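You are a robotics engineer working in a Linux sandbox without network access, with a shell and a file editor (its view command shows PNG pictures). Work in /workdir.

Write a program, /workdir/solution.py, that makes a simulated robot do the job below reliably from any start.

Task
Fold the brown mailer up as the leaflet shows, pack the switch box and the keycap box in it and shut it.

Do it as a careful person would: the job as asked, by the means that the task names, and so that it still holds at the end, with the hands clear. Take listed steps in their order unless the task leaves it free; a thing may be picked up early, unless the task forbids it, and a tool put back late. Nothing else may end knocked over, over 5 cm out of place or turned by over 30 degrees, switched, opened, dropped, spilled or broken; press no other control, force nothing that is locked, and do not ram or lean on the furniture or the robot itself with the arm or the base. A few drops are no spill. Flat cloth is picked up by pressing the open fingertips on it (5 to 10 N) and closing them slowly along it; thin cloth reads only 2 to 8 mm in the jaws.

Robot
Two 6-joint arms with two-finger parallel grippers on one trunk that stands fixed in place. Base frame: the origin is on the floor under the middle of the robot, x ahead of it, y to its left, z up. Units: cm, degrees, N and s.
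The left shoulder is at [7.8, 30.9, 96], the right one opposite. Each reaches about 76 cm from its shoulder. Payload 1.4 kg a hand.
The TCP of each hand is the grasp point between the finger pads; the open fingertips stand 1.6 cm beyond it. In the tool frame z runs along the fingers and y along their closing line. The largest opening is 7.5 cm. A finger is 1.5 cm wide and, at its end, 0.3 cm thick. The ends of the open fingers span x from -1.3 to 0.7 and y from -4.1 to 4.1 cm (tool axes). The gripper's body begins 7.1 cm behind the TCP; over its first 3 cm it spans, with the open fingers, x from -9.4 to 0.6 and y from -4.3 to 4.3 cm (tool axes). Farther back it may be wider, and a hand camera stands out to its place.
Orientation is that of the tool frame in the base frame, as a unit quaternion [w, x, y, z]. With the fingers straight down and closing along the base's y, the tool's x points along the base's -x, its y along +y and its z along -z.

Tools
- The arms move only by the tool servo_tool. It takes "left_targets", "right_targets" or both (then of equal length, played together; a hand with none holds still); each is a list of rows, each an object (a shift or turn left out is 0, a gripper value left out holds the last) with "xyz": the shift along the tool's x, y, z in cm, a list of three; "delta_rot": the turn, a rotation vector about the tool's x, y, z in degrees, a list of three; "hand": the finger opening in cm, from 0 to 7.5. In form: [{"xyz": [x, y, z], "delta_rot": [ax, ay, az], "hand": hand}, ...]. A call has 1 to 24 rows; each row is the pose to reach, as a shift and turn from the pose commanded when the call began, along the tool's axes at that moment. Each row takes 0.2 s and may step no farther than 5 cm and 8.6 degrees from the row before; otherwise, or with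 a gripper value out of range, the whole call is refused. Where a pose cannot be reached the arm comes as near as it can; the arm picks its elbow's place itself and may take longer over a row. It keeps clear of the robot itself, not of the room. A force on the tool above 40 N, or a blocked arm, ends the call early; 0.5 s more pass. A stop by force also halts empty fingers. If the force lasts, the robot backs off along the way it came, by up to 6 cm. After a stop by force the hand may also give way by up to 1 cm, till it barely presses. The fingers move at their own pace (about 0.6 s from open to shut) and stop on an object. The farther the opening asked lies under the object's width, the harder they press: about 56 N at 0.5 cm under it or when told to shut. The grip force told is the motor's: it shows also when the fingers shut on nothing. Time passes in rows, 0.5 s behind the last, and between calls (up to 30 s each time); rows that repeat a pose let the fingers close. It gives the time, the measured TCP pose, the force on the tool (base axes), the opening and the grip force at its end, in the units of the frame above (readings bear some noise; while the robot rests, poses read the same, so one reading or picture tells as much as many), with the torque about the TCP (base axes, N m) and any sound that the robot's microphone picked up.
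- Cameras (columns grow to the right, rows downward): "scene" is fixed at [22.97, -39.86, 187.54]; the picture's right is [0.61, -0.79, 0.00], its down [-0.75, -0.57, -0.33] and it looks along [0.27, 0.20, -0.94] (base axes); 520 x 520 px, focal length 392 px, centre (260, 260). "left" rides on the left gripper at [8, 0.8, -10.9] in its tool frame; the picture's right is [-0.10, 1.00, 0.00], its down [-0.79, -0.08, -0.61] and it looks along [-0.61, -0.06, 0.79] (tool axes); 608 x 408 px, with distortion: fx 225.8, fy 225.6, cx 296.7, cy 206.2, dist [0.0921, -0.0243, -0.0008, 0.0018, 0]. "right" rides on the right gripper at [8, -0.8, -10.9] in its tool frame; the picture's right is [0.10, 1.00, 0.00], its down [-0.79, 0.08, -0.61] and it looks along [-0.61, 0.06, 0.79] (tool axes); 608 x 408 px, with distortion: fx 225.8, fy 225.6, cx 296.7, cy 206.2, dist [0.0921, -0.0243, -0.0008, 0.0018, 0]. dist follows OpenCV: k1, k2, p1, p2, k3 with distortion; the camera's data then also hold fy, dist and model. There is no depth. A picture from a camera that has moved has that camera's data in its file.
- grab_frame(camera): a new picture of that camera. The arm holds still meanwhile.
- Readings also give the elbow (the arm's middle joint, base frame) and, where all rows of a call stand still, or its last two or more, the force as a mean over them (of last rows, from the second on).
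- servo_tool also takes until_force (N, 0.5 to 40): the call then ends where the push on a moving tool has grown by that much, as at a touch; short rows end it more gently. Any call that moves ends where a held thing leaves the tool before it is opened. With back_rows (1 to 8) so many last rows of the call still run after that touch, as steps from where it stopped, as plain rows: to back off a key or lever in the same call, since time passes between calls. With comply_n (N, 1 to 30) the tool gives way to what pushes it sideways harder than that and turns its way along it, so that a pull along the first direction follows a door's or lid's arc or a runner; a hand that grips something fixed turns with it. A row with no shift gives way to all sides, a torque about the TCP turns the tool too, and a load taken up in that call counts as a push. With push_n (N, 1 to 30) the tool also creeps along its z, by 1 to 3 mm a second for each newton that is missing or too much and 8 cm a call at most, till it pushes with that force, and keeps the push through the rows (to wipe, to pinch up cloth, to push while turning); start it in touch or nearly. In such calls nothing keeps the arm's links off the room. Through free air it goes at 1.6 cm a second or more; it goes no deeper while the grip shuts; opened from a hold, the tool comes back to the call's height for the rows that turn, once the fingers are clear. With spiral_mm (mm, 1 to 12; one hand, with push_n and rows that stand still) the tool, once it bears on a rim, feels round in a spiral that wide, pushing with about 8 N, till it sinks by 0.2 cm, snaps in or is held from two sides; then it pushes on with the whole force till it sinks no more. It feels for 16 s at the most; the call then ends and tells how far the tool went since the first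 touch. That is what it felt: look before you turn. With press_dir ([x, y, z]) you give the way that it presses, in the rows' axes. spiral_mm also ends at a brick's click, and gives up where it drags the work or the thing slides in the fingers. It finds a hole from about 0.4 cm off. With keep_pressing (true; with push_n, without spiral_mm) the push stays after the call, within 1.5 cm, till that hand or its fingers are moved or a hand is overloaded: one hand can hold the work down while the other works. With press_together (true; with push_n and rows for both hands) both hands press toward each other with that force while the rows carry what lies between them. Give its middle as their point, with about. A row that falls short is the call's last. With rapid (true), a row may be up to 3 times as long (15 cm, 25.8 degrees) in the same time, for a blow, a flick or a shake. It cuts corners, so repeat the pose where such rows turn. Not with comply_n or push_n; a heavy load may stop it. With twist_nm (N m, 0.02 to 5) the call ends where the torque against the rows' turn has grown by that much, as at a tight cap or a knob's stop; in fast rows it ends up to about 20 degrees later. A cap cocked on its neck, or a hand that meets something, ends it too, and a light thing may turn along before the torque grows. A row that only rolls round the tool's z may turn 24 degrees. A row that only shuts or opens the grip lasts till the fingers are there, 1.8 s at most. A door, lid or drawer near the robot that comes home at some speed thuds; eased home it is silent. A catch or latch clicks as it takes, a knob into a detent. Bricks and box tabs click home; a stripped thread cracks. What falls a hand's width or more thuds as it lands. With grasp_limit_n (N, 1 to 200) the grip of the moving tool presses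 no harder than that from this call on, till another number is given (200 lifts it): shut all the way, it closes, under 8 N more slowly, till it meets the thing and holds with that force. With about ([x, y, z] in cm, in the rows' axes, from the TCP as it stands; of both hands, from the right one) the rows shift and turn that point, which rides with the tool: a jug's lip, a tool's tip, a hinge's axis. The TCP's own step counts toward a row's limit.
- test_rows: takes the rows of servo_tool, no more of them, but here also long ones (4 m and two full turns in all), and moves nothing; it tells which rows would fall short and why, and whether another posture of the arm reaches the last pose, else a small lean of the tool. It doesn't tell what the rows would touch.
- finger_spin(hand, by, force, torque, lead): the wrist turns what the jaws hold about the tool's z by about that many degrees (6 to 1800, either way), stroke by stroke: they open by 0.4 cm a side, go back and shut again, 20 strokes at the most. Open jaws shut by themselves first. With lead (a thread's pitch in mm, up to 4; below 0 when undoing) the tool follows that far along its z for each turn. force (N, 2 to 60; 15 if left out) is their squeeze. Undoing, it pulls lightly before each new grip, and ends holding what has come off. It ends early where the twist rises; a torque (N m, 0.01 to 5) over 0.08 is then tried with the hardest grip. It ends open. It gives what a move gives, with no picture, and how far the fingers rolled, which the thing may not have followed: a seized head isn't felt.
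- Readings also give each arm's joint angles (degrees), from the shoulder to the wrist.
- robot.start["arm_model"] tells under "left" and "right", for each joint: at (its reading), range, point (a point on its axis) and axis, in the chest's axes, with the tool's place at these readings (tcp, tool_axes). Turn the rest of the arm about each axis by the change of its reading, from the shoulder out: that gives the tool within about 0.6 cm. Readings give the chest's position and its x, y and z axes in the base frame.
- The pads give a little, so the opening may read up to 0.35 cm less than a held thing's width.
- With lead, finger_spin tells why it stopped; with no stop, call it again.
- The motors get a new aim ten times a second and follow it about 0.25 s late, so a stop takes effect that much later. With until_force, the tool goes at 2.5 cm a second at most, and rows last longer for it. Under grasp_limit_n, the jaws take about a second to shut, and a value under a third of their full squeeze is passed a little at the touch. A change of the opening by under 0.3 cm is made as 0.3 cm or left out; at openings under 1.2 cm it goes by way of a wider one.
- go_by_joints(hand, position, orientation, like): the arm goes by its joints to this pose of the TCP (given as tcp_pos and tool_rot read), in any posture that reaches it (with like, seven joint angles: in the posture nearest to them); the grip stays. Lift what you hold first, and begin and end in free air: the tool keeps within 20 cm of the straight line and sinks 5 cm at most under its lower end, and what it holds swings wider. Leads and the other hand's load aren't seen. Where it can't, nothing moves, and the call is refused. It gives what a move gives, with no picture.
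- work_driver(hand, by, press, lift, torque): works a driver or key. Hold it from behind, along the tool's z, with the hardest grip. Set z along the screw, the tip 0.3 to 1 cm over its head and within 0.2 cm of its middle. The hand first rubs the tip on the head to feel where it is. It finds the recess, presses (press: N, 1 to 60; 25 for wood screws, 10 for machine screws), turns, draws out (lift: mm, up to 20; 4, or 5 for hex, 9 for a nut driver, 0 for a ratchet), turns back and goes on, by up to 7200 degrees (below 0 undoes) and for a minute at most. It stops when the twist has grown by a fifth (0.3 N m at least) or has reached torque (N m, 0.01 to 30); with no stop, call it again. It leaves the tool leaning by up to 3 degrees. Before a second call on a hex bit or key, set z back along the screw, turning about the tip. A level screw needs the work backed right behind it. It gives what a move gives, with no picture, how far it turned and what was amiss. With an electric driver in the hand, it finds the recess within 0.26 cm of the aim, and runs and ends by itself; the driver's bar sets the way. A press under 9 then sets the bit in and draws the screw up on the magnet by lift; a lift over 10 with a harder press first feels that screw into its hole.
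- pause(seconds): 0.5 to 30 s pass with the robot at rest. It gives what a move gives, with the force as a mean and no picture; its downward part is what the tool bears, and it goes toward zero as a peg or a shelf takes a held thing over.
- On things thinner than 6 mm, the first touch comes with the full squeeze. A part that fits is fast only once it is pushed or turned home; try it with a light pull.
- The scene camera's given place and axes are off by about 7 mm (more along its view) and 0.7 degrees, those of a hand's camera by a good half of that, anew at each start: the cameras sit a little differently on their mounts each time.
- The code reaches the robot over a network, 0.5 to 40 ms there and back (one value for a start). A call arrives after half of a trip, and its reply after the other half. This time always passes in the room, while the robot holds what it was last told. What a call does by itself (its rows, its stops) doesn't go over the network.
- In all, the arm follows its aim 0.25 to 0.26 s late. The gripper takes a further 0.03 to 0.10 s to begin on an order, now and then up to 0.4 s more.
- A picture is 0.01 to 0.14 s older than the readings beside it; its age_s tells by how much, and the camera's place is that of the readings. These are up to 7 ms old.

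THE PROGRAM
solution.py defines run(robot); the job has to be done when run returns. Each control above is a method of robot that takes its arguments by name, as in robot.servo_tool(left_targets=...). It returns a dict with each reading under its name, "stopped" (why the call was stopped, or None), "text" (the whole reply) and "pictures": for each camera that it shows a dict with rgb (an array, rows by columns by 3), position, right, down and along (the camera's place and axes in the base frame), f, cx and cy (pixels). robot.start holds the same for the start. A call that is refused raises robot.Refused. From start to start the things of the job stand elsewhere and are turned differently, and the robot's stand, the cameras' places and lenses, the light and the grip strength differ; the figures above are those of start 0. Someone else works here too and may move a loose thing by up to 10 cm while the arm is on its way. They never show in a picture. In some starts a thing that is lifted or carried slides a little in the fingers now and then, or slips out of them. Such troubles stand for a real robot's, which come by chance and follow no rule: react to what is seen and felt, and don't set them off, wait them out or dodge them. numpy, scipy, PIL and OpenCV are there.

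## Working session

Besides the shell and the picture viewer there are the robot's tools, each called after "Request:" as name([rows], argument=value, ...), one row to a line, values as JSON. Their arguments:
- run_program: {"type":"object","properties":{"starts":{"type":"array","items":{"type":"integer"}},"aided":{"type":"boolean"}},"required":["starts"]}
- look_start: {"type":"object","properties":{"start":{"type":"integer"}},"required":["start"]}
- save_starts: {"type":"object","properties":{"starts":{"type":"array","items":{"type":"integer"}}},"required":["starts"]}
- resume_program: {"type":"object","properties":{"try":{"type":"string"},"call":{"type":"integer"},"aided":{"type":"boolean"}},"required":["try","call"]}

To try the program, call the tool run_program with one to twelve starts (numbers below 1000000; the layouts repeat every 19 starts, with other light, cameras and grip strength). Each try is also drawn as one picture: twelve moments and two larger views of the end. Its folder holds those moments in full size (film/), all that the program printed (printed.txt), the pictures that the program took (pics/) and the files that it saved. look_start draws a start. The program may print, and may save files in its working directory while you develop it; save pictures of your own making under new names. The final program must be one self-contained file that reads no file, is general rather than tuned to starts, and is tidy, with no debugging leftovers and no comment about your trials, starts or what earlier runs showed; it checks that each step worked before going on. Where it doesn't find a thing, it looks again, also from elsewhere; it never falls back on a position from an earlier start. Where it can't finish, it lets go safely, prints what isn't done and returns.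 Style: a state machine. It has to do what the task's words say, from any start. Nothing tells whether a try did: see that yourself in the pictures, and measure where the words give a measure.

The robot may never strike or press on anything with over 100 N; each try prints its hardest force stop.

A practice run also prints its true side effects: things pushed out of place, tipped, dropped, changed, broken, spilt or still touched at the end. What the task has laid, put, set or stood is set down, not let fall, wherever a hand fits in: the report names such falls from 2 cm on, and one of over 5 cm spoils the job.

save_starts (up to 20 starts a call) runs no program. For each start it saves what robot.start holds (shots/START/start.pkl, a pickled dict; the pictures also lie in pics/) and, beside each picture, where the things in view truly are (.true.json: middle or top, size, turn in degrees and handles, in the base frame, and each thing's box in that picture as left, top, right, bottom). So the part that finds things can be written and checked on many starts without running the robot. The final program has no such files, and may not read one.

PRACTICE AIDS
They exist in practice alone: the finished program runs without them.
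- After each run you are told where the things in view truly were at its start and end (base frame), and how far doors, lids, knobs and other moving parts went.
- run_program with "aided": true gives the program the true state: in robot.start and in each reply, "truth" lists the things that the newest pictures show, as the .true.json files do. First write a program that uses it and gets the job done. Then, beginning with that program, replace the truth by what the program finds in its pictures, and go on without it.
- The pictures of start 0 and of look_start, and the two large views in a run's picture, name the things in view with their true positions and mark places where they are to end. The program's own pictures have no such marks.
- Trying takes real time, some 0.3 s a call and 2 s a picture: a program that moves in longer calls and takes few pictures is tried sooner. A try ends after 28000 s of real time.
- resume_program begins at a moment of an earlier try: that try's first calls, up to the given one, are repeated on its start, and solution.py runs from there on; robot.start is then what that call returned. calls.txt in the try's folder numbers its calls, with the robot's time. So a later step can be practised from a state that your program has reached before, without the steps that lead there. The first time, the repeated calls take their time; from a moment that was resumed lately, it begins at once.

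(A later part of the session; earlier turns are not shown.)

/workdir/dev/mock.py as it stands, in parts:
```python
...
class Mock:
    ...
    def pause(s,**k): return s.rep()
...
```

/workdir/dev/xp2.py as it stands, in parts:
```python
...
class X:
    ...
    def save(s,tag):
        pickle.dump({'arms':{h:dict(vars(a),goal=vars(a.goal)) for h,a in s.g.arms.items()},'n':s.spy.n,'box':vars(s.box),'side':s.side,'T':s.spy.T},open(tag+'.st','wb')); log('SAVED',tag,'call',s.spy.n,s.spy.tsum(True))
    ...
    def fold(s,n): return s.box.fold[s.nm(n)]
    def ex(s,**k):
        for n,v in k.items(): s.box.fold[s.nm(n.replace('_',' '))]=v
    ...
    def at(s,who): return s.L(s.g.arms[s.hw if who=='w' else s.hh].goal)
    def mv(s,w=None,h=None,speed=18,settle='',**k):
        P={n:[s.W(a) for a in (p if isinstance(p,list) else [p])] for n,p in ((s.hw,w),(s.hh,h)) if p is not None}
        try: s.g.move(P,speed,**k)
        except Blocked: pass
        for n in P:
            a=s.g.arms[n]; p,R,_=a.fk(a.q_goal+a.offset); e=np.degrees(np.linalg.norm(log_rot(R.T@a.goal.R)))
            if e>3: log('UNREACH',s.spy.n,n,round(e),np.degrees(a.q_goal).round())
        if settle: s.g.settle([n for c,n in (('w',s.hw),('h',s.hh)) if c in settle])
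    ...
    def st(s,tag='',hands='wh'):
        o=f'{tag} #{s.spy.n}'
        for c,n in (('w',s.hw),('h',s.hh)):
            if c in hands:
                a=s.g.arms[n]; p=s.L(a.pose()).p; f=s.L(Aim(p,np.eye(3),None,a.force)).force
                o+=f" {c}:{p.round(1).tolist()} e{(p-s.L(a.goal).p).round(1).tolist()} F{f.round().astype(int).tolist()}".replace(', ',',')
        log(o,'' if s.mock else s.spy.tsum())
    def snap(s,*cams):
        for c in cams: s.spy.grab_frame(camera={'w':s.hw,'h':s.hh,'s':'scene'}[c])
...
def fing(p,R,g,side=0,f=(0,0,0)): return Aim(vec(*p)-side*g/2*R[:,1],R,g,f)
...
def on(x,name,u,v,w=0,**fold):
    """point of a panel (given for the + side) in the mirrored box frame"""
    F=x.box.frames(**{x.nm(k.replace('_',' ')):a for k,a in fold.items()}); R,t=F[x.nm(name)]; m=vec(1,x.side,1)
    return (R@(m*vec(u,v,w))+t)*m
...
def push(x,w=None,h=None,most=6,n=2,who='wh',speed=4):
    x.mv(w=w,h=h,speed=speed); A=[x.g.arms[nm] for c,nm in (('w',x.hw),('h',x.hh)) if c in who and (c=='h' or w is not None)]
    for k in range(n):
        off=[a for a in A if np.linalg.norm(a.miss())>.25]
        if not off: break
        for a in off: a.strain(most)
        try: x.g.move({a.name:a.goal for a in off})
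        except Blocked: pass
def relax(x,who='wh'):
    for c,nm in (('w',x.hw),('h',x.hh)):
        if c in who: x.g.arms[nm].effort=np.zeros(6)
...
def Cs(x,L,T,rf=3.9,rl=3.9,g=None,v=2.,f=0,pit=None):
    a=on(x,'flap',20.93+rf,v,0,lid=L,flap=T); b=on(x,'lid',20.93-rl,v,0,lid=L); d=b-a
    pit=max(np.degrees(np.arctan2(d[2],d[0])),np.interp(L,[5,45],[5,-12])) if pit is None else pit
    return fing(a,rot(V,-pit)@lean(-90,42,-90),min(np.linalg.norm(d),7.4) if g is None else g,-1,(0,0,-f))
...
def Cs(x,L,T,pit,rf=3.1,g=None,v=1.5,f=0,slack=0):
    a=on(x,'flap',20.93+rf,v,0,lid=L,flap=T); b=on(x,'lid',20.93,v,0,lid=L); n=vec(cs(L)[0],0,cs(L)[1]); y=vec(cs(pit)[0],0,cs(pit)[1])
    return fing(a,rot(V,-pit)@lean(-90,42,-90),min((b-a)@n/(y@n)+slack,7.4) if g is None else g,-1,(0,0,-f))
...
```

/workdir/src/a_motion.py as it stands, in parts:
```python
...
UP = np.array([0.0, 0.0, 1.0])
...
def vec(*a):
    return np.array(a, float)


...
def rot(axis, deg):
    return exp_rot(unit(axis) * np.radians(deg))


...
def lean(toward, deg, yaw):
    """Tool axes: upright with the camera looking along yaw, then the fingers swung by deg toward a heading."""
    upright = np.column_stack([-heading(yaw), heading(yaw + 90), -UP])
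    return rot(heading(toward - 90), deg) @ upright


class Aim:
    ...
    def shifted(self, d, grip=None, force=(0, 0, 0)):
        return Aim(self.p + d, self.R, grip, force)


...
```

Request:
resume_program(try="051_start18", call=381, aided=true)

```text
start 18: the program ran to its end; ended at 922 s after 42 calls; force stops 0; side effects: none; picture: runs/052_start18/film.png
truly, at the start (base frame, cm): brown mailer middle [46.7, -5.1, 74.1], turned -65.0 degrees; switch box middle [43.2, 23.0, 74.8], turned 169.0 degrees; brown mailer inside top [47.1, -4.9, 74.3], turned -65.0 degrees; keycap box middle [44.4, -28.8, 74.8], turned -149.0 degrees; screen spray middle [44.0, 45.6, 79.5], turned -90.0 degrees; air blower middle [43.5, 52.3, 79.8], turned -90.0 degrees; red lens brush middle [43.0, 58.8, 78.8], turned -90.0 degrees; putty pot middle [52.5, 48.3, 76.9], turned -90.0 degrees; folded teal t-shirt middle [56.4, -52.6, 76.9], turned -89.0 degrees; lens fluid bottle middle [53.0, 55.3, 77.4], turned -90.0 degrees; folded black t-shirt middle [58.1, -52.1, 74.9], turned -91.0 degrees; cleaning caddy middle [53.3, 52.8, 75.2], turned -90.0 degrees; brown mailer left inner wall middle [39.2, 11.3, 74.1], turned to -0.0 degrees (shut 90.0, open 0.0); brown mailer left wall top middle [40.5, 8.5, 74.1], turned to -0.0 degrees (shut 90.0, open 0.0); brown mailer right front ear middle [44.1, -18.2, 74.1], turned to -0.0 degrees (shut 90.0, open 0.0)
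truly, at the end (base frame, cm): brown mailer middle [47.7, -0.9, 74.1], turned -95.0 degrees; switch box middle [38.0, 25.3, 74.8], turned 146.0 degrees; keycap box middle [43.8, -29.1, 74.8], turned -144.0 degrees; brown mailer tuck flap middle [42.4, -0.5, 86.3], turned to 37.1 degrees (shut 90.0, open 0.0); brown mailer lid middle [48.8, -1.0, 83.1], turned to 49.8 degrees (shut 90.0, open 0.0); brown mailer left lid wing middle [48.1, 6.6, 81.5], turned to 93.5 degrees (shut 90.0, open 0.0); brown mailer left wall top middle [48.4, 7.6, 80.0], turned to 82.5 degrees (shut 90.0, open 0.0); brown mailer front wall middle [42.5, -0.5, 77.0], turned to 89.8 degrees (shut 90.0, open 0.0); brown mailer right lid wing middle [46.8, -8.5, 81.5], turned to 91.7 degrees (shut 90.0, open 0.0); brown mailer left outer wall middle [48.4, 7.9, 77.1], turned to 89.6 degrees (shut 90.0, open 0.0); brown mailer right wall top middle [47.0, -9.4, 80.0], turned to 78.0 degrees (shut 90.0, open 0.0); brown mailer right outer wall middle [46.9, -9.7, 77.1], turned to 89.6 degrees (shut 90.0, open 0.0); folded teal t-shirt middle [56.4, -52.6, 76.9], turned -89.0 degrees; folded black t-shirt middle [58.1, -52.1, 74.9], turned -91.0 degrees
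truly, parts that move: brown mailer left inner wall turns from 90 (shut) to 0 (open) degrees: -0 at the start, -0 to 97.2 on the way, 96.7 at the end; brown mailer left wall top turns from 90 (shut) to 0 (open) degrees: -0 at the start, -0 to 83.3 on the way, 82.5 at the end; brown mailer right front ear turns from 90 (shut) to 0 (open) degrees: -0 at the start, -0 to -0 on the way, -0 at the end; brown mailer left front ear turns from 90 (shut) to 0 (open) degrees: 89.4 at the start, 89.4 to 89.4 on the way, 89.4 at the end; brown mailer left outer wall turns from 90 (shut) to 0 (open) degrees: 89.6 at the start, 89.5 to 89.6 on the way, 89.6 at the end; brown mailer right lid wing turns from 90 (shut) to 0 (open) degrees: 91.9 at the start, 91.7 to 91.9 on the way, 91.7 at the end; brown mailer left lid wing turns from 90 (shut) to 0 (open) degrees: 54.8 at the start, 54.8 to 172 on the way, 93.5 at the end; brown mailer right wall top turns from 90 (shut) to 0 (open) degrees: 79.5 at the start, 78 to 79.5 on the way, 78 at the end
```

```bash
cd /workdir; dev/see 12 4 50 .7
```

```text
above #385 w:[6.0,1.6,19.9] e[-0.0,0.1,0.1] F[-6,2,-1] M47.2,-1.2,0.1 -6 B=89 be+=89 be-=89 T=49 F=90 fe+=89 fe-=89 i+=97 i-=101 o+=90 o-=90 t+=82 t-=78 w+=94 w-=92
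L4 T62 g5.02 #388 w:[4.8,1.5,18.4] e[0.3,-0.0,0.5] F[7,0,3] M47.2,-1.2,0.1 -6 T=58 L=3
L12 T70 g5.51 #391 w:[3.3,1.5,16.8] e[0.3,-0.0,0.1] F[-3,1,3] M47.2,-1.2,0.1 -6 B=91 T=66 L=12
L22 T72 g6.01 #394 w:[2.0,1.5,15.6] e[0.4,0.0,0.2] F[-5,2,2] M47.2,-1.2,0.1 -6 T=68 L=22
L34 T72 g6.01 #397 w:[-0.9,1.6,13.1] e[-0.7,0.1,-0.4] F[-3,1,4] M47.2,-1.2,0.1 -6 L=36
L44 T74 g4.82 #400 w:[-2.3,1.5,12.2] e[-0.3,-0.0,0.5] F[6,0,2] M47.2,-1.2,0.1 -6 T=73 L=40
L45 T90 g4.52 #403 w:[-2.5,1.5,11.4] e[-0.9,-0.0,0.3] F[3,0,3] M47.4,-1.3,0.1 -6 L=46
L47 T108 g3.93 #406 w:[-2.1,1.5,10.5] e[-0.7,-0.0,-0.1] F[5,-1,2] M48.8,-1.4,0.1 -6 T=71 L=56
L57 T108 g3.93 #409 w:[-3.1,1.6,8.4] e[-1.0,0.1,-0.9] F[3,-1,2] M48.8,-1.4,0.1 -6 T=63 L=70
L66 T106 g3.93 #412 w:[-3.7,1.9,7.1] e[-1.1,0.4,-1.0] F[4,-1,0] M48.8,-1.4,0.1 -6 T=57 L=78
SAVED r call 412 M48.8,-1.4,0.1 -6 B=91 be+=89 be-=89 T=57 F=90 fe+=89 fe-=89 i+=97 i-=101 L=78 o+=90 o-=90 t+=82 t-=78 w+=94 w-=92
L70 #414 w:[-4.7,2.4,5.9] e[-1.2,0.9,-1.7] F[-5,0,2] M48.6,-1.2,0.1 -6 T=48 L=85
L78 #416 w:[-5.3,2.3,5.8] e[-0.4,0.8,-1.1] F[-6,3,6] M48.9,-1.3,0.1 -7 T=41
L90 #418 w:[-5.3,2.4,6.3] e[-0.0,0.9,0.1] F[-8,3,13] M48.9,-1.3,0.1 -7 T=32
off #420 w:[-5.1,1.8,14.1] e[0.2,0.3,-0.2] F[0,-1,-4] M47.7,-0.9,0.1 -5 T=37 L=50
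later #423 w:[-5.1,1.8,14.1] e[0.2,0.3,-0.2] F[0,-1,-4] M47.7,-0.9,0.1 -5 B=91 be+=89 be-=89 T=37 F=90 fe+=89 fe-=89 i+=97 i-=101 L=50 o+=90 o-=90 t+=82 t-=78 w+=94 w-=92
```

```bash
cd /workdir; cat >> dev/xp2.py <<'E'
def Cb(x,L,T,a_,rf=3.4,v=1.5):
    a=on(x,'flap',20.93+rf,v,0,lid=L,flap=T); d=on(x,'lid',11+a_,v,0,lid=L)-a
    return fing(a,rot(V,-np.degrees(np.arctan2(d[2],d[0])))@lean(-90,42,-90),min(np.linalg.norm(d),7.4),-1)
def shut(x):
    L,T=x.fold('lid'),x.fold('flap'); a=Cs(x,L,T,15,3.4,g=7.4).shifted(.25*U,7.4); x.mv(w=[a.shifted(vec(-2,6,3),7.4),a.shifted(1.*UP)],settle='w'); x.st('above','w')
    for L,T,pit,f in ((4,60,15,1),(12,67,10,1.5),(22,70,2,1.5),(32,72,-6,1)):
        a=Cs(x,L,T,pit,3.4,g=7.4,f=f); x.ex(lid=L,flap=T); push(x,w=[a],who='w',n=1); x.snap('h'); x.st(f'L{L} T{T}','w')
    for L,T,a_ in ((37,82,4.6),(40,92,4),(42,102,3.7),(45,113,3.7),(55,113,5),(65,112,6.3)):
        a=Cb(x,L,T,a_); x.ex(lid=L,flap=T); push(x,w=[a],who='w',n=2,speed=3); x.snap('h'); x.st(f'L{L} T{T} g{x.g.arms[x.hw].gap}','w')
    x.save('r')
    for L,g,pit,f in ((71,5.5,18,2),(79,7.4,8,5),(90,7.4,0,8)):
        x.ex(lid=L,flap=95); push(x,w=[fing(on(x,'lid',17.5,1.5,0,lid=L),rot(V,-pit)@lean(-90,42,-90),g,1,(0,0,-f))],who='w',speed=2); x.snap('h'); x.st(f'L{L}','w')
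    relax(x); x.mv(w=x.at('w').shifted(8*UP)); x.snap('h'); x.st('off','w'); x.spy.pause(seconds=30); x.snap('h','w'); x.spy.shown={}; x.st('later','w')
E
dev/mk h7 runs/051_start18/q.st
```

```text
above #385|L4 T60 #388|L12 T67 #391|L22 T70 #394|L32 T72 #397|UNREACH 398 left 4 [ 24.  70.  28.  84.  41. -64.]|L37 T82 g6.902560333216045 #400|L40 T92 g6.939847123470829 #403|L42 T102 g6.666719851231427 #406|CLOSE 407 {lf:T: 0.8}|L45 T113 g6.044988659632581 #408|CLOSE 409 {lf:L: 0.4, lf:T: 0.4}|L55 T113 g5.012878831378754 #410|L65 T112 g4.184184376208423 #412|L71 #415|L79 #419|L90 #423|off #425|later #428|
```

Request:
resume_program(try="051_start18", call=381, aided=true)

```text
start 18: the program ran to its end; ended at 931 s after 57 calls; force stops 0; side effects: none; picture: runs/053_start18/film.png
truly, at the start (base frame, cm): brown mailer middle [46.7, -5.1, 74.1], turned -65.0 degrees; switch box middle [43.2, 23.0, 74.8], turned 169.0 degrees; brown mailer inside top [47.1, -4.9, 74.3], turned -65.0 degrees; keycap box middle [44.4, -28.8, 74.8], turned -149.0 degrees; screen spray middle [44.0, 45.6, 79.5], turned -90.0 degrees; air blower middle [43.5, 52.3, 79.8], turned -90.0 degrees; red lens brush middle [43.0, 58.8, 78.8], turned -90.0 degrees; putty pot middle [52.5, 48.3, 76.9], turned -90.0 degrees; folded teal t-shirt middle [56.4, -52.6, 76.9], turned -89.0 degrees; lens fluid bottle middle [53.0, 55.3, 77.4], turned -90.0 degrees; folded black t-shirt middle [58.1, -52.1, 74.9], turned -91.0 degrees; cleaning caddy middle [53.3, 52.8, 75.2], turned -90.0 degrees; brown mailer left inner wall middle [39.2, 11.3, 74.1], turned to -0.0 degrees (shut 90.0, open 0.0); brown mailer left wall top middle [40.5, 8.5, 74.1], turned to -0.0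 degrees (shut 90.0, open 0.0); brown mailer right front ear middle [44.1, -18.2, 74.1], turned to -0.0 degrees (shut 90.0, open 0.0)
truly, at the end (base frame, cm): switch box middle [38.0, 25.3, 74.8], turned 146.0 degrees; keycap box middle [43.8, -29.1, 74.8], turned -144.0 degrees; brown mailer lid middle [46.8, -0.4, 79.7], turned to 91.5 degrees (shut 90.0, open 0.0); brown mailer left wall top middle [47.5, 8.1, 80.0], turned to 82.5 degrees (shut 90.0, open 0.0); brown mailer front wall middle [41.5, 0.1, 77.0], turned to 89.2 degrees (shut 90.0, open 0.0); brown mailer tuck flap middle [41.8, 0.1, 76.9], turned to 88.1 degrees (shut 90.0, open 0.0); brown mailer left inner wall middle [47.5, 7.7, 77.2], turned to 96.7 degrees (shut 90.0, open 0.0); brown mailer right wall top middle [45.9, -8.9, 80.0], turned to 78.0 degrees (shut 90.0, open 0.0); brown mailer left outer wall middle [47.6, 8.4, 77.1], turned to 89.6 degrees (shut 90.0, open 0.0); brown mailer back wall middle [51.8, -0.9, 77.1], turned to 91.2 degrees (shut 90.0, open 0.0); brown mailer right inner wall middle [45.9, -8.5, 77.3], turned to 101.2 degrees (shut 90.0, open 0.0); brown mailer right outer wall middle [45.8, -9.2, 77.1], turned to 89.6 degrees (shut 90.0, open 0.0); folded teal t-shirt middle [56.4, -52.6, 76.9], turned -89.0 degrees; folded black t-shirt middle [58.1, -52.1, 74.9], turned -91.0 degrees
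truly, parts that move: brown mailer left inner wall turns from 90 (shut) to 0 (open) degrees: -0 at the start, -0 to 96.7 on the way, 96.7 at the end; brown mailer left wall top turns from 90 (shut) to 0 (open) degrees: -0 at the start, -0 to 82.5 on the way, 82.5 at the end; brown mailer right front ear turns from 90 (shut) to 0 (open) degrees: -0 at the start, -0 to 89.5 on the way, 89.5 at the end; brown mailer left lid wing turns from 90 (shut) to 0 (open) degrees: 93.6 at the start, 93.4 to 93.6 on the way, 93.4 at the end; brown mailer tuck flap turns from 90 (shut) to 0 (open) degrees: 48.6 at the start, 48.6 to 115.3 on the way, 88.1 at the end; brown mailer right lid wing turns from 90 (shut) to 0 (open) degrees: 91.7 at the start, 91.7 to 91.7 on the way, 91.7 at the end; brown mailer right wall top turns from 90 (shut) to 0 (open) degrees: 78 at the start, 78 to 78 on the way, 78 at the end; brown mailer lid turns from 90 (shut) to 0 (open) degrees: -0.5 at the start, -0.5 to 91.5 on the way, 91.5 at the end
```

```bash
cd /workdir; dev/see 12 4 50 .7
```

```text
above #385 w:[7.3,1.5,20.4] e[0.3,0.0,0.1] F[6,-1,2] M47.2,-1.2,0.1 -6 B=89 be+=89 be-=89 T=49 F=90 fe+=89 fe-=89 i+=97 i-=101 o+=90 o-=90 t+=82 t-=78 w+=94 w-=92
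L4 T60 #388 w:[5.3,1.6,18.8] e[-0.0,0.1,0.3] F[-1,0,0] M47.2,-1.2,0.1 -6 T=58 L=4
L12 T67 #391 w:[3.7,1.4,16.9] e[-0.0,-0.1,-0.3] F[4,0,3] M47.1,-1.2,0.1 -6 B=91 T=68 L=14
L22 T70 #394 w:[2.0,1.6,15.6] e[0.0,0.1,0.1] F[-9,0,0] M46.6,-1.2,0.2 -4 t1 L=20
L32 T72 #397 w:[-0.1,1.4,13.6] e[-0.5,-0.1,0.1] F[6,-2,5] M46.6,-1.2,0.1 -4 T=73 L=30
UNREACH 398 left 4 [ 24.  70.  28.  84.  41. -64.]
L37 T82 g6.93 #401 w:[-0.5,1.3,10.8] e[-0.0,-0.2,-0.4] F[8,-2,3] M47.0,-1.3,0.1 -5 T=92 L=36
L40 T92 g6.9 #405 w:[-0.3,1.4,10.5] e[0.1,-0.1,0.1] F[-11,2,2] M47.6,-1.1,0.1 -6 L=38
L42 T102 g6.63 #409 w:[-0.2,1.5,10.7] e[0.1,-0.0,0.8] F[7,-2,3] M48.0,-1.0,0.1 -6 T=88
L45 T113 g6.07 #413 w:[-0.1,1.5,9.9] e[0.1,-0.0,0.5] F[1,0,4] M48.0,-1.1,0.1 -6 T=102 L=43
L55 T113 g5.02 #417 w:[-0.6,1.5,8.7] e[0.6,-0.0,-0.1] F[4,-2,1] M48.4,-1.1,0.1 -6 T=110 L=56
L65 T112 g4.06 #421 w:[-2.0,1.6,8.0] e[0.2,0.1,0.1] F[5,-1,-1] M48.2,-0.9,0.1 -7 T=113 L=64
SAVED r call 421 M48.2,-0.9,0.1 -7 B=91 be+=89 be-=89 T=113 F=90 fe+=89 fe-=90 i+=97 i-=101 L=64 o+=90 o-=90 t+=82 t-=78 w+=94 w-=92
L71 #425 w:[-3.7,1.8,7.0] e[-0.3,0.3,-0.5] F[-2,1,2] M47.5,-0.7,0.1 -6 T=101 L=74
L79 #429 w:[-5.9,2.0,5.9] e[-1.1,0.5,-1.1] F[0,0,0] M46.4,-0.3,0.1 -6 T=88 L=91
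L90 #433 w:[-5.0,1.7,6.1] e[-0.1,0.2,-0.2] F[-1,0,2] M46.8,-0.6,0.1 -6
off #435 w:[-4.9,1.7,14.4] e[0.1,0.2,0.2] F[0,-1,-2] M46.7,-0.4,0.1 -6
later #438 w:[-4.9,1.7,14.4] e[0.1,0.2,0.2] F[0,-1,-2] M46.7,-0.4,0.1 -6 B=91 be+=89 be-=89 T=88 F=89 fe+=89 fe-=90 i+=97 i-=101 L=92 o+=90 o-=90 t+=82 t-=78 w+=93 w-=92
```

```bash
cd /workdir; ls; ls dev src; wc -l src/* dev/*.py; cat src/a_motion.py
```

```text
dev
pics
runs
shots
solution.py
src
start0
tmp
dev:
base.py
e1.py
e2.py
e3.py
e4.py
e5.py
e6.py
e7.py
e8.py
f1.py
f2.py
f3.py
f4.py
f5.py
f6.py
f7.py
f8.py
f9.py
g1.py
g2.py
h1.py
h2.py
h3.py
h4.py
h5.py
h6.py
h7.py
hand.py
kin.py
kinc.py
mk
mock.py
mock2.py
model0.py
mont.py
plan.py
see
xp.py
xp2.py

src:
a_motion.py
b_model.py
  255 src/a_motion.py
   62 src/b_model.py
   71 dev/base.py
   20 dev/e1.py
   17 dev/e2.py
   34 dev/e3.py
   11 dev/e4.py
   12 dev/e5.py
   19 dev/e6.py
   13 dev/e7.py
   37 dev/e8.py
   18 dev/f1.py
   12 dev/f2.py
    7 dev/f3.py
   13 dev/f4.py
   14 dev/f5.py
    6 dev/f6.py
   15 dev/f7.py
   11 dev/f8.py
    2 dev/f9.py
   18 dev/g1.py
   11 dev/g2.py
   11 dev/h1.py
    5 dev/h2.py
    3 dev/h3.py
    2 dev/h4.py
    2 dev/h5.py
    3 dev/h6.py
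    2 dev/h7.py
   26 dev/hand.py
   32 dev/kin.py
   57 dev/kinc.py
   52 dev/mock.py
   48 dev/mock2.py
   44 dev/model0.py
   11 dev/mont.py
   92 dev/plan.py
   60 dev/xp.py
  348 dev/xp2.py
 1476 total
import numpy as np
import cv2

HANDS = ("left", "right")
UP = np.array([0.0, 0.0, 1.0])
TIP = 1.4            # from the TCP to the fingertips, cm


# ---------------------------------------------------------------- geometry

def vec(*a):
    return np.array(a, float)


def unit(v):
    v = np.asarray(v, float)
    return v / np.linalg.norm(v)


def exp_rot(v):
    return cv2.Rodrigues(np.asarray(v, float))[0]


def log_rot(R):
    w = 0.5 * vec(R[2, 1] - R[1, 2], R[0, 2] - R[2, 0], R[1, 0] - R[0, 1])
    s, c = np.linalg.norm(w), 0.5 * (np.trace(R) - 1)
    if s < 1e-5:
        return w if c > 0 else cv2.Rodrigues(R)[0].ravel()
    return w * np.arctan2(s, c) / s


def rot(axis, deg):
    return exp_rot(unit(axis) * np.radians(deg))


def square(R):
    u, _, vt = np.linalg.svd(R)
    return u @ vt


def quat_matrix(q):
    w, x, y, z = unit(q)
    return np.array([[1 - 2 * (y * y + z * z), 2 * (x * y - w * z), 2 * (x * z + w * y)],
                     [2 * (x * y + w * z), 1 - 2 * (x * x + z * z), 2 * (y * z - w * x)],
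                     [2 * (x * z - w * y), 2 * (y * z + w * x), 1 - 2 * (x * x + y * y)]])


def heading(deg):
    return vec(np.cos(np.radians(deg)), np.sin(np.radians(deg)), 0)


def wrap(deg):
    return (deg + 180) % 360 - 180


def lean(toward, deg, yaw):
    """Tool axes: upright with the camera looking along yaw, then the fingers swung by deg toward a heading."""
    upright = np.column_stack([-heading(yaw), heading(yaw + 90), -UP])
    return rot(heading(toward - 90), deg) @ upright


class Aim:
    """A fingertip pose, with the jaw opening and the force that the tip is to exert."""

    def __init__(self, p, R, grip=None, force=(0, 0, 0)):
        self.p, self.R, self.grip, self.force = np.array(p, float), R, grip, np.array(force, float)

    def toward(self, other, s):
        R = self.R @ exp_rot(s * log_rot(self.R.T @ other.R))
        return Aim(self.p + s * (other.p - self.p), R, other.grip, self.force + s * (other.force - self.force))

    def shifted(self, d, grip=None, force=(0, 0, 0)):
        return Aim(self.p + d, self.R, grip, force)


# ---------------------------------------------------------------- arms

class Blocked(Exception):
    """A move ended early."""


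class Arm:
    """One arm: kinematics, calibration, and aims that make up for the joints' friction and softness."""

    PLAY = np.radians([0.26, 0.12, 0.55, 0.45, 0.42, 0.38])     # lag of a moving joint behind its aim
    SAG = np.radians([0, 0.27, -0.1, 0, 0, 0])
    STIFFNESS = vec(80, 80, 80, 10, 10, 10) * 100               # N cm / rad
    JOINTS = [0, 1, 3, 4, 5, 6]

    def __init__(self, name, start):
        model, k = start["arm_model"][name], self.JOINTS
        chest = np.array(start["chest position"], float)
        self.name = name
        self.home = np.radians(model["at"])[k]
        self.limits = np.radians(model["range"])[k]
        self.points = np.array(model["point"])[k] + chest
        self.axes = np.array([unit(a) for a in np.array(model["axis"])[k]])
        self.R0 = square(np.array(model["tool_axes"]).T)
        self.p0 = np.array(model["tcp"]) + chest + TIP * self.R0[:, 2]
        self.offset = np.zeros(6)        # true joint angles less the read ones
        self.read(start)
        self.resync()

    def fk(self, q):
        """Fingertip place, tool axes and Jacobian."""
        R, t, points, axes = np.eye(3), np.zeros(3), np.empty((6, 3)), np.empty((6, 3))
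        for i in range(6):
            points[i], axes[i] = R @ self.points[i] + t, R @ self.axes[i]
            r = exp_rot(self.axes[i] * (q[i] - self.home[i]))
            t, R = t + R @ (self.points[i] - r @ self.points[i]), R @ r
        p = R @ self.p0 + t
        return p, R @ self.R0, np.vstack([np.cross(axes, p - points).T, axes.T])

    def ik(self, p, R, q, margin=0.0):
        """Joint angles nearest to a pose, and what is left of the error; the tip's place goes before its axes."""
        weight = vec(1, 1, 1, 6, 6, 6)
        low, high = self.limits[:, 0] + margin, self.limits[:, 1] - margin
        low[2] += 3 * margin
        for _ in range(40):
            here, axes, J = self.fk(q)
            e, J = weight * np.r_[p - here, log_rot(R @ axes.T)], weight[:, None] * J
            step = np.linalg.solve(J.T @ J + 0.3 * np.eye(6), J.T @ e)
            free = ~((q <= low) & (step < 0) | (q >= high) & (step > 0))
            if not free.all():
                J = J * free
                step = np.linalg.solve(J.T @ J + 0.3 * np.eye(6), J.T @ e)
            q = np.clip(q + step * min(1.0, 0.4 / (np.abs(step).max() + 1e-12)), low, high)
            if np.abs(step).max() < 1e-4:
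                break
        return q, np.linalg.norm(e)

    def read(self, reply):
        n = self.name
        R = quat_matrix(reply[n + "_tool_rot"])
        self.reading = (np.array(reply[n + "_tcp_pos"], float), R)
        self.q = self.ik(self.reading[0] + TIP * R[:, 2], R, np.radians(reply[n + "_joint angles"])[self.JOINTS], -0.05)[0]
        self.gap = reply[n + "_finger_gap"]
        self.force = np.array(reply[n + "_ft_force"], float)

    def pose(self):
        """Where the fingertips truly are."""
        return Aim(*self.fk(self.q + self.offset)[:2])

    def resync(self):
        self.sent = self.reading
        self.goal, self.q_goal = self.pose(), self.q.copy()
        self.lead, self.nudge, self.effort = np.zeros(6), np.zeros(6), np.zeros(6)
        self.anchored = False            # whether the servo's own aim is known exactly

    def command(self, aim):
        """The TCP pose to send so that the fingertips get to aim."""
        q = self.ik(aim.p, aim.R, self.q_goal + self.offset, np.radians(5))[0] - self.offset
        step = q - self.q_goal
        self.lead = np.clip(self.lead + 6 * step / np.radians(0.5), -1, 1)
        self.nudge *= np.exp(-np.abs(step) / np.radians(2))
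        self.goal, self.q_goal = aim, q
        _, R, J = self.fk(q)
        shoulder = vec(0, 1, 0, 0, 0, 0) * np.radians(abs(J[2, 1] - np.cross(J[3:, 1], 13 * R[:, 2])[2]))
        q = q + self.lead * (self.PLAY + 0.019 * shoulder) + self.SAG - 0.01 * shoulder
        q = q + self.nudge + self.effort + J[:3].T @ aim.force / self.STIFFNESS
        p, R, _ = self.fk(np.clip(q, self.limits[:, 0] + 0.03, self.limits[:, 1] - 0.03))
        return p - TIP * R[:, 2], R

    def miss(self):
        return self.fk(self.q_goal + self.offset)[0] - self.pose().p

    def correct(self):
        """Lean each joint's aim toward what is left of its error."""
        e = self.q_goal - self.q
        off = np.abs(e) > np.radians(0.1)
        self.nudge = np.clip(self.nudge + 0.8 * e * (off & (self.lead * np.sign(e) > 0.7)), -0.05, 0.05)
        self.lead = np.where(off, np.sign(e), self.lead)

    def strain(self, most):
        """Push harder toward the aim, by no more than so many newtons."""
        levers = np.maximum(np.linalg.norm(self.fk(self.q_goal)[2][:3], axis=0), 6)
        effort = self.effort + 0.9 * (self.q_goal - self.q)
        self.effort = np.clip(effort, -most * levers / self.STIFFNESS, most * levers / self.STIFFNESS)


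class Rig:
    """Both arms, moved along paths of fingertip aims."""

    def __init__(self, robot):
        self.robot, self.reply = robot, robot.start
        self.arms = {h: Arm(h, robot.start) for h in HANDS}

    def take(self, reply):
        self.reply = reply
        for arm in self.arms.values():
            arm.read(reply)

    def move(self, paths, speed=18.0, **options):
        """Play the hands' paths together, point by point; speed in cm/s."""
        paths = {h: p if isinstance(p, list) else [p] for h, p in paths.items()}
        rows = {h: [] for h in paths}
        for k in range(max(map(len, paths.values()))):
            legs = {h: (self.arms[h].goal, p[min(k, len(p) - 1)]) for h, p in paths.items()}
            count = max(max(np.linalg.norm(b.p - a.p) / (0.2 * speed), np.linalg.norm(log_rot(a.R.T @ b.R)) / 0.11,
                            np.linalg.norm(b.force - a.force) / 2.0, 1) for a, b in legs.values())
            count = int(np.ceil(count - 1e-6))
            for i in range(1, count + 1):
                for h, (a, b) in legs.items():
                    rows[h].append((*self.arms[h].command(a.toward(b, i / count)), b.grip))
        self.send(rows, options)

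    def send(self, rows, options):
        rows = self.subdivide(rows)
        for first in range(0, len(next(iter(rows.values()))), 24):
            targets = {}
            for h, line in rows.items():
                p0, R0 = self.arms[h].sent
                targets[h + "_targets"] = [
                    {"xyz": (R0.T @ (p - p0)).tolist(), "delta_rot": np.degrees(log_rot(R0.T @ R)).tolist(),
                     **({} if grip is None else {"hand": float(grip)})} for p, R, grip in line[first:first + 24]]
                self.arms[h].sent = line[first:first + 24][-1][:2]
            self.take(self.robot.servo_tool(**targets, **options))
            if self.reply["stopped"] or "out of reach" in self.reply["text"]:
                for h in rows:
                    self.arms[h].resync()
                raise Blocked(self.reply["stopped"] or
                              next(line for line in self.reply["text"].split("\n") if "out of reach" in line))

    def subdivide(self, rows):
        """Split the rows that step farther than the servo allows."""
        last = {h: Aim(*self.arms[h].sent) for h in rows}
        out = {h: [] for h in rows}
        for step in zip(*rows.values()):
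            aims = {h: Aim(*row) for h, row in zip(rows, step)}
            count = int(1 + max(max(np.linalg.norm(a.p - last[h].p) / 4.7, np.linalg.norm(log_rot(last[h].R.T @ a.R)) / 0.14)
                                for h, a in aims.items()))
            for h, a in aims.items():
                out[h] += [(b.p, b.R, b.grip) for b in (last[h].toward(a, (i + 1) / count) for i in range(count))]
            last = aims
        return out

    def settle(self, hands, within=0.15, tries=3):
        """Bring the hands onto their aims by what the readings tell."""
        for _ in range(tries):
            off = [self.arms[h] for h in hands if np.linalg.norm(self.arms[h].miss()) > within]
            if not off:
                break
            for arm in off:
                arm.correct()
            self.move({arm.name: arm.goal for arm in off})

    def anchor(self, hand):
        """In free air, give the servo an absolute aim; rows count from it."""
        arm = self.arms[hand]
        if not arm.anchored:
            arm.resync()
            self.take(self.robot.go_by_joints(hand=hand, position=self.reply[hand + "_tcp_pos"],
                                              orientation=self.reply[hand + "_tool_rot"],
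                                              like=self.reply[hand + "_joint angles"]))
            arm.anchored = True
```

```bash
cd /workdir; cat src/b_model.py; cat dev/mk; cat dev/see; cat dev/mock2.py
```

```text
# ---------------------------------------------------------------- the mailer

TABLE = 74.0         # height of the table top
BOARD = 0.3          # thickness of the card
MID = BOARD / 2


def whole(half):
    return half + [(u, -v) for u, v in half[::-1] if v]


def cut_blank():
    """The flat blank's panels as name: (parent, point on the crease, direction away from it, outline).

    u runs from the floor's middle toward the lid and v to the left; a name's last sign tells the side.
    """
    panels = {
        "floor": (None, (0, 0), (1, 0), whole([(-5.15, 8.85), (5.15, 8.85)])),
        "front": ("floor", (-5.15, 0), (-1, 0), whole([(-9.9, 0), (-10.2, 0.7), (-10.9, 1), (-10.9, 8.5), (-5.15, 8.5)])),
        "back": ("floor", (5.15, 0), (1, 0), whole([(5.15, 8.5), (11, 8.5)])),
        "lid": ("back", (11, 0), (1, 0), whole([(11, 7.75), (20.93, 7.75)])),
        "flap": ("lid", (20.93, 0), (1, 0), whole([(20.93, 7.3), (24.5, 7.2), (25.6, 6.7), (26.05, 5.7)])),
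    }
    ear = [(5.5, 8.5), (5.5, 13), (5.8, 13.3), (9.2, 13.3), (10.75, 11), (10.75, 8.5)]
    wing = [(11.2, 7.75), (11.9, 9.6), (13.5, 11.3), (15.8, 12.65), (18.3, 12.65), (20.2, 7.75)]
    for s, tag in ((1, "+"), (-1, "-")):
        for name, parent, crease, outline in (
                ("front ear", "front", 8.5, [(-u, v) for u, v in ear]),
                ("back ear", "back", 8.5, ear),
                ("wing", "lid", 7.75, wing),
                ("outer", "floor", 8.85, [(-5.15, 8.85), (-5.15, 14.62), (5.15, 14.62), (5.15, 8.85)]),
                ("top", "outer" + tag, 14.62, [(-4.8, 14.62), (-4.8, 15.32), (4.8, 15.32), (4.8, 14.62)]),
                ("inner", "top" + tag, 15.32, [(-4.75, 15.32), (-4.75, 20.95), (4.75, 20.95), (4.75, 15.32)])):
            panels[name + tag] = (parent, (0, s * crease), (0, s), [(u, s * v) for u, v in outline])
    return panels


PANELS = cut_blank()
CREASES = [name for name in PANELS if name != "floor"]


class Mailer:
    """Where the mailer's floor lies, and how far each crease is folded."""

    def __init__(self, x, y, yaw):
        self.x, self.y, self.yaw = x, y, yaw
        self.fold = dict.fromkeys(CREASES, 0.0)

    def frames(self, **fold):
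        """For each panel the turn and shift that take it from the flat blank to its place, in the floor's axes."""
        frames = {"floor": (np.eye(3), np.zeros(3))}
        for name in CREASES:
            parent, pivot, away, _ = PANELS[name]
            R, t = frames[parent]
            r, pivot = rot((away[1], -away[0], 0), fold.get(name, self.fold[name])), vec(*pivot, MID)
            frames[name] = (R @ r, t + R @ (pivot - r @ pivot))
        return frames

    def place(self):
        return rot(UP, self.yaw), vec(self.x, self.y, TABLE)
#!/bin/bash
# mk exp [statefile]
cd /workdir; cat src/a_motion.py src/b_model.py dev/xp2.py > solution.py
if [ -n "$2" ]; then python3 -c "print('STATE=',open('$2','rb').read())" >> solution.py; fi
cat dev/$1.py >> solution.py;  python3 dev/mock2.py 18 && sed -E 's/ [wh]:\[.*//' tmp/mock/log.txt | grep -v SAVED | tr -d "'" | tr '\n' '|' | cut -c1-3000; echo
#!/bin/bash
cd /workdir; R=$(ls -d runs/* | tail -1); cut -c1-220 $R/log.txt | tail -${3:-60}; python3 dev/mont.py ${2:-3} ${4:-1} $(ls $R/pics/*.png | grep -v 000_ | tail -${1:-6})
import sys,pickle,os,numpy as np
sys.path.insert(0,'/workdir/dev')
src=open('/workdir/dev/mock.py').read().split("os.makedirs")[0]; exec(src)
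os.makedirs('/workdir/tmp/mock',exist_ok=True); os.chdir('/workdir/tmp/mock')
G={'__name__':'sol'}; exec(compile(open('/workdir/solution.py').read(),'solution.py','exec'),G)
from hand import *
import cv2
PT={}
for n,(_,_,_,o) in G['PANELS'].items():
    o=np.array(o,'f4'); g=np.stack(np.meshgrid(*[np.linspace(a,b,int((b-a)/.5)+2) for a,b in zip(o.min(0),o.max(0))]),-1).reshape(-1,2)
    g=g[[cv2.pointPolygonTest(o,(float(a),float(b)),True)>-.05 for a,b in g]]; PT[n]=np.c_[g,np.full(len(g),.15)]
now={}; worst={}; cmd=G['Arm'].command; send=G['Rig'].send; grip={}
NF=2*len(FING); H=-np.r_[FING[:,2],FING[:,2]]
def wrist(a,p,R):
    J=a.fk(a.q_goal+a.offset)[2]; ax=J[3:,4]; ax=ax*np.sign(ax@np.cross(R[:,2],J[3:,3]))*SG; W=p+R@np.array([-4.4,0,-18.03])
    if np.cross(J[3:,3],ax)@R[:,2]==0: pass
    if ax[:2]@(W[:2]-a.points[0][:2])+30*ax[2]<0: ax=-ax
    return cyl(W+3*ax,W+8.8*ax,3)
SG=1; prev={}
def low(k,v): worst[k]=min(worst.get(k,99),v)
def command(a,aim):
    r=cmd(a,aim)
    if aim.grip is not None: grip[a.name]=aim.grip
    p,R,_=a.fk(a.q_goal+a.offset); now[a.name]=P=np.vstack([handpts(a.name,p,R,grip.get(a.name,a.gap)),wrist(a,p,R)])
    if len(now)==2: low('hands',gap(now['left'][::2],now['right'][::2])-.7)
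    low(a.name[0]+':table',P[NF:,2].min()-74.7)
    e=np.degrees(np.linalg.norm(G['log_rot'](R.T@aim.R)))
    if e>4: low(a.name[0]+':ik',-e)
    J=G['JOB']; Rb,tb=J.box.place()
    for nm,P in now.items(): check(nm,(P-tb)@Rb,J)
    return r
def check(nm,Q,J):
    tf=cKDTree(Q[:NF][H>3.1]); tbody=cKDTree(Q[NF:])
    for n,(r_,t_) in J.box.frames().items():
        X=PT[n]@r_.T+t_
        low(nm[0]+'B:'+G['AB'].get(n,n),tbody.query(X,distance_upper_bound=3)[0].min()); low(nm[0]+'f:'+G['AB'].get(n,n),tf.query(X,distance_upper_bound=3)[0].min()+.3)
def send2(g,rows,o):
    send(g,rows,o)
    w={k:round(float(v),1) for k,v in worst.items() if v<.9}; old=dict(prev); prev.clear(); prev.update(w); w={k:v for k,v in w.items() if v<old.get(k,9)-.25}
    if w: G['log']('CLOSE',g.robot.n,w)
    worst.clear()
G['Arm'].command=command; G['Rig'].send=send2
m=Mock(int(sys.argv[1]))
if 'STATE' in G:
    st=pickle.loads(G['STATE']); m.start['truth']=[]
    for h,d in st['arms'].items():
        m.q[h]=m.K[h].ik(*d['sent'],np.degrees(d['q']))[0]; m.g[h]=d['gap']
G['run'](m)
```

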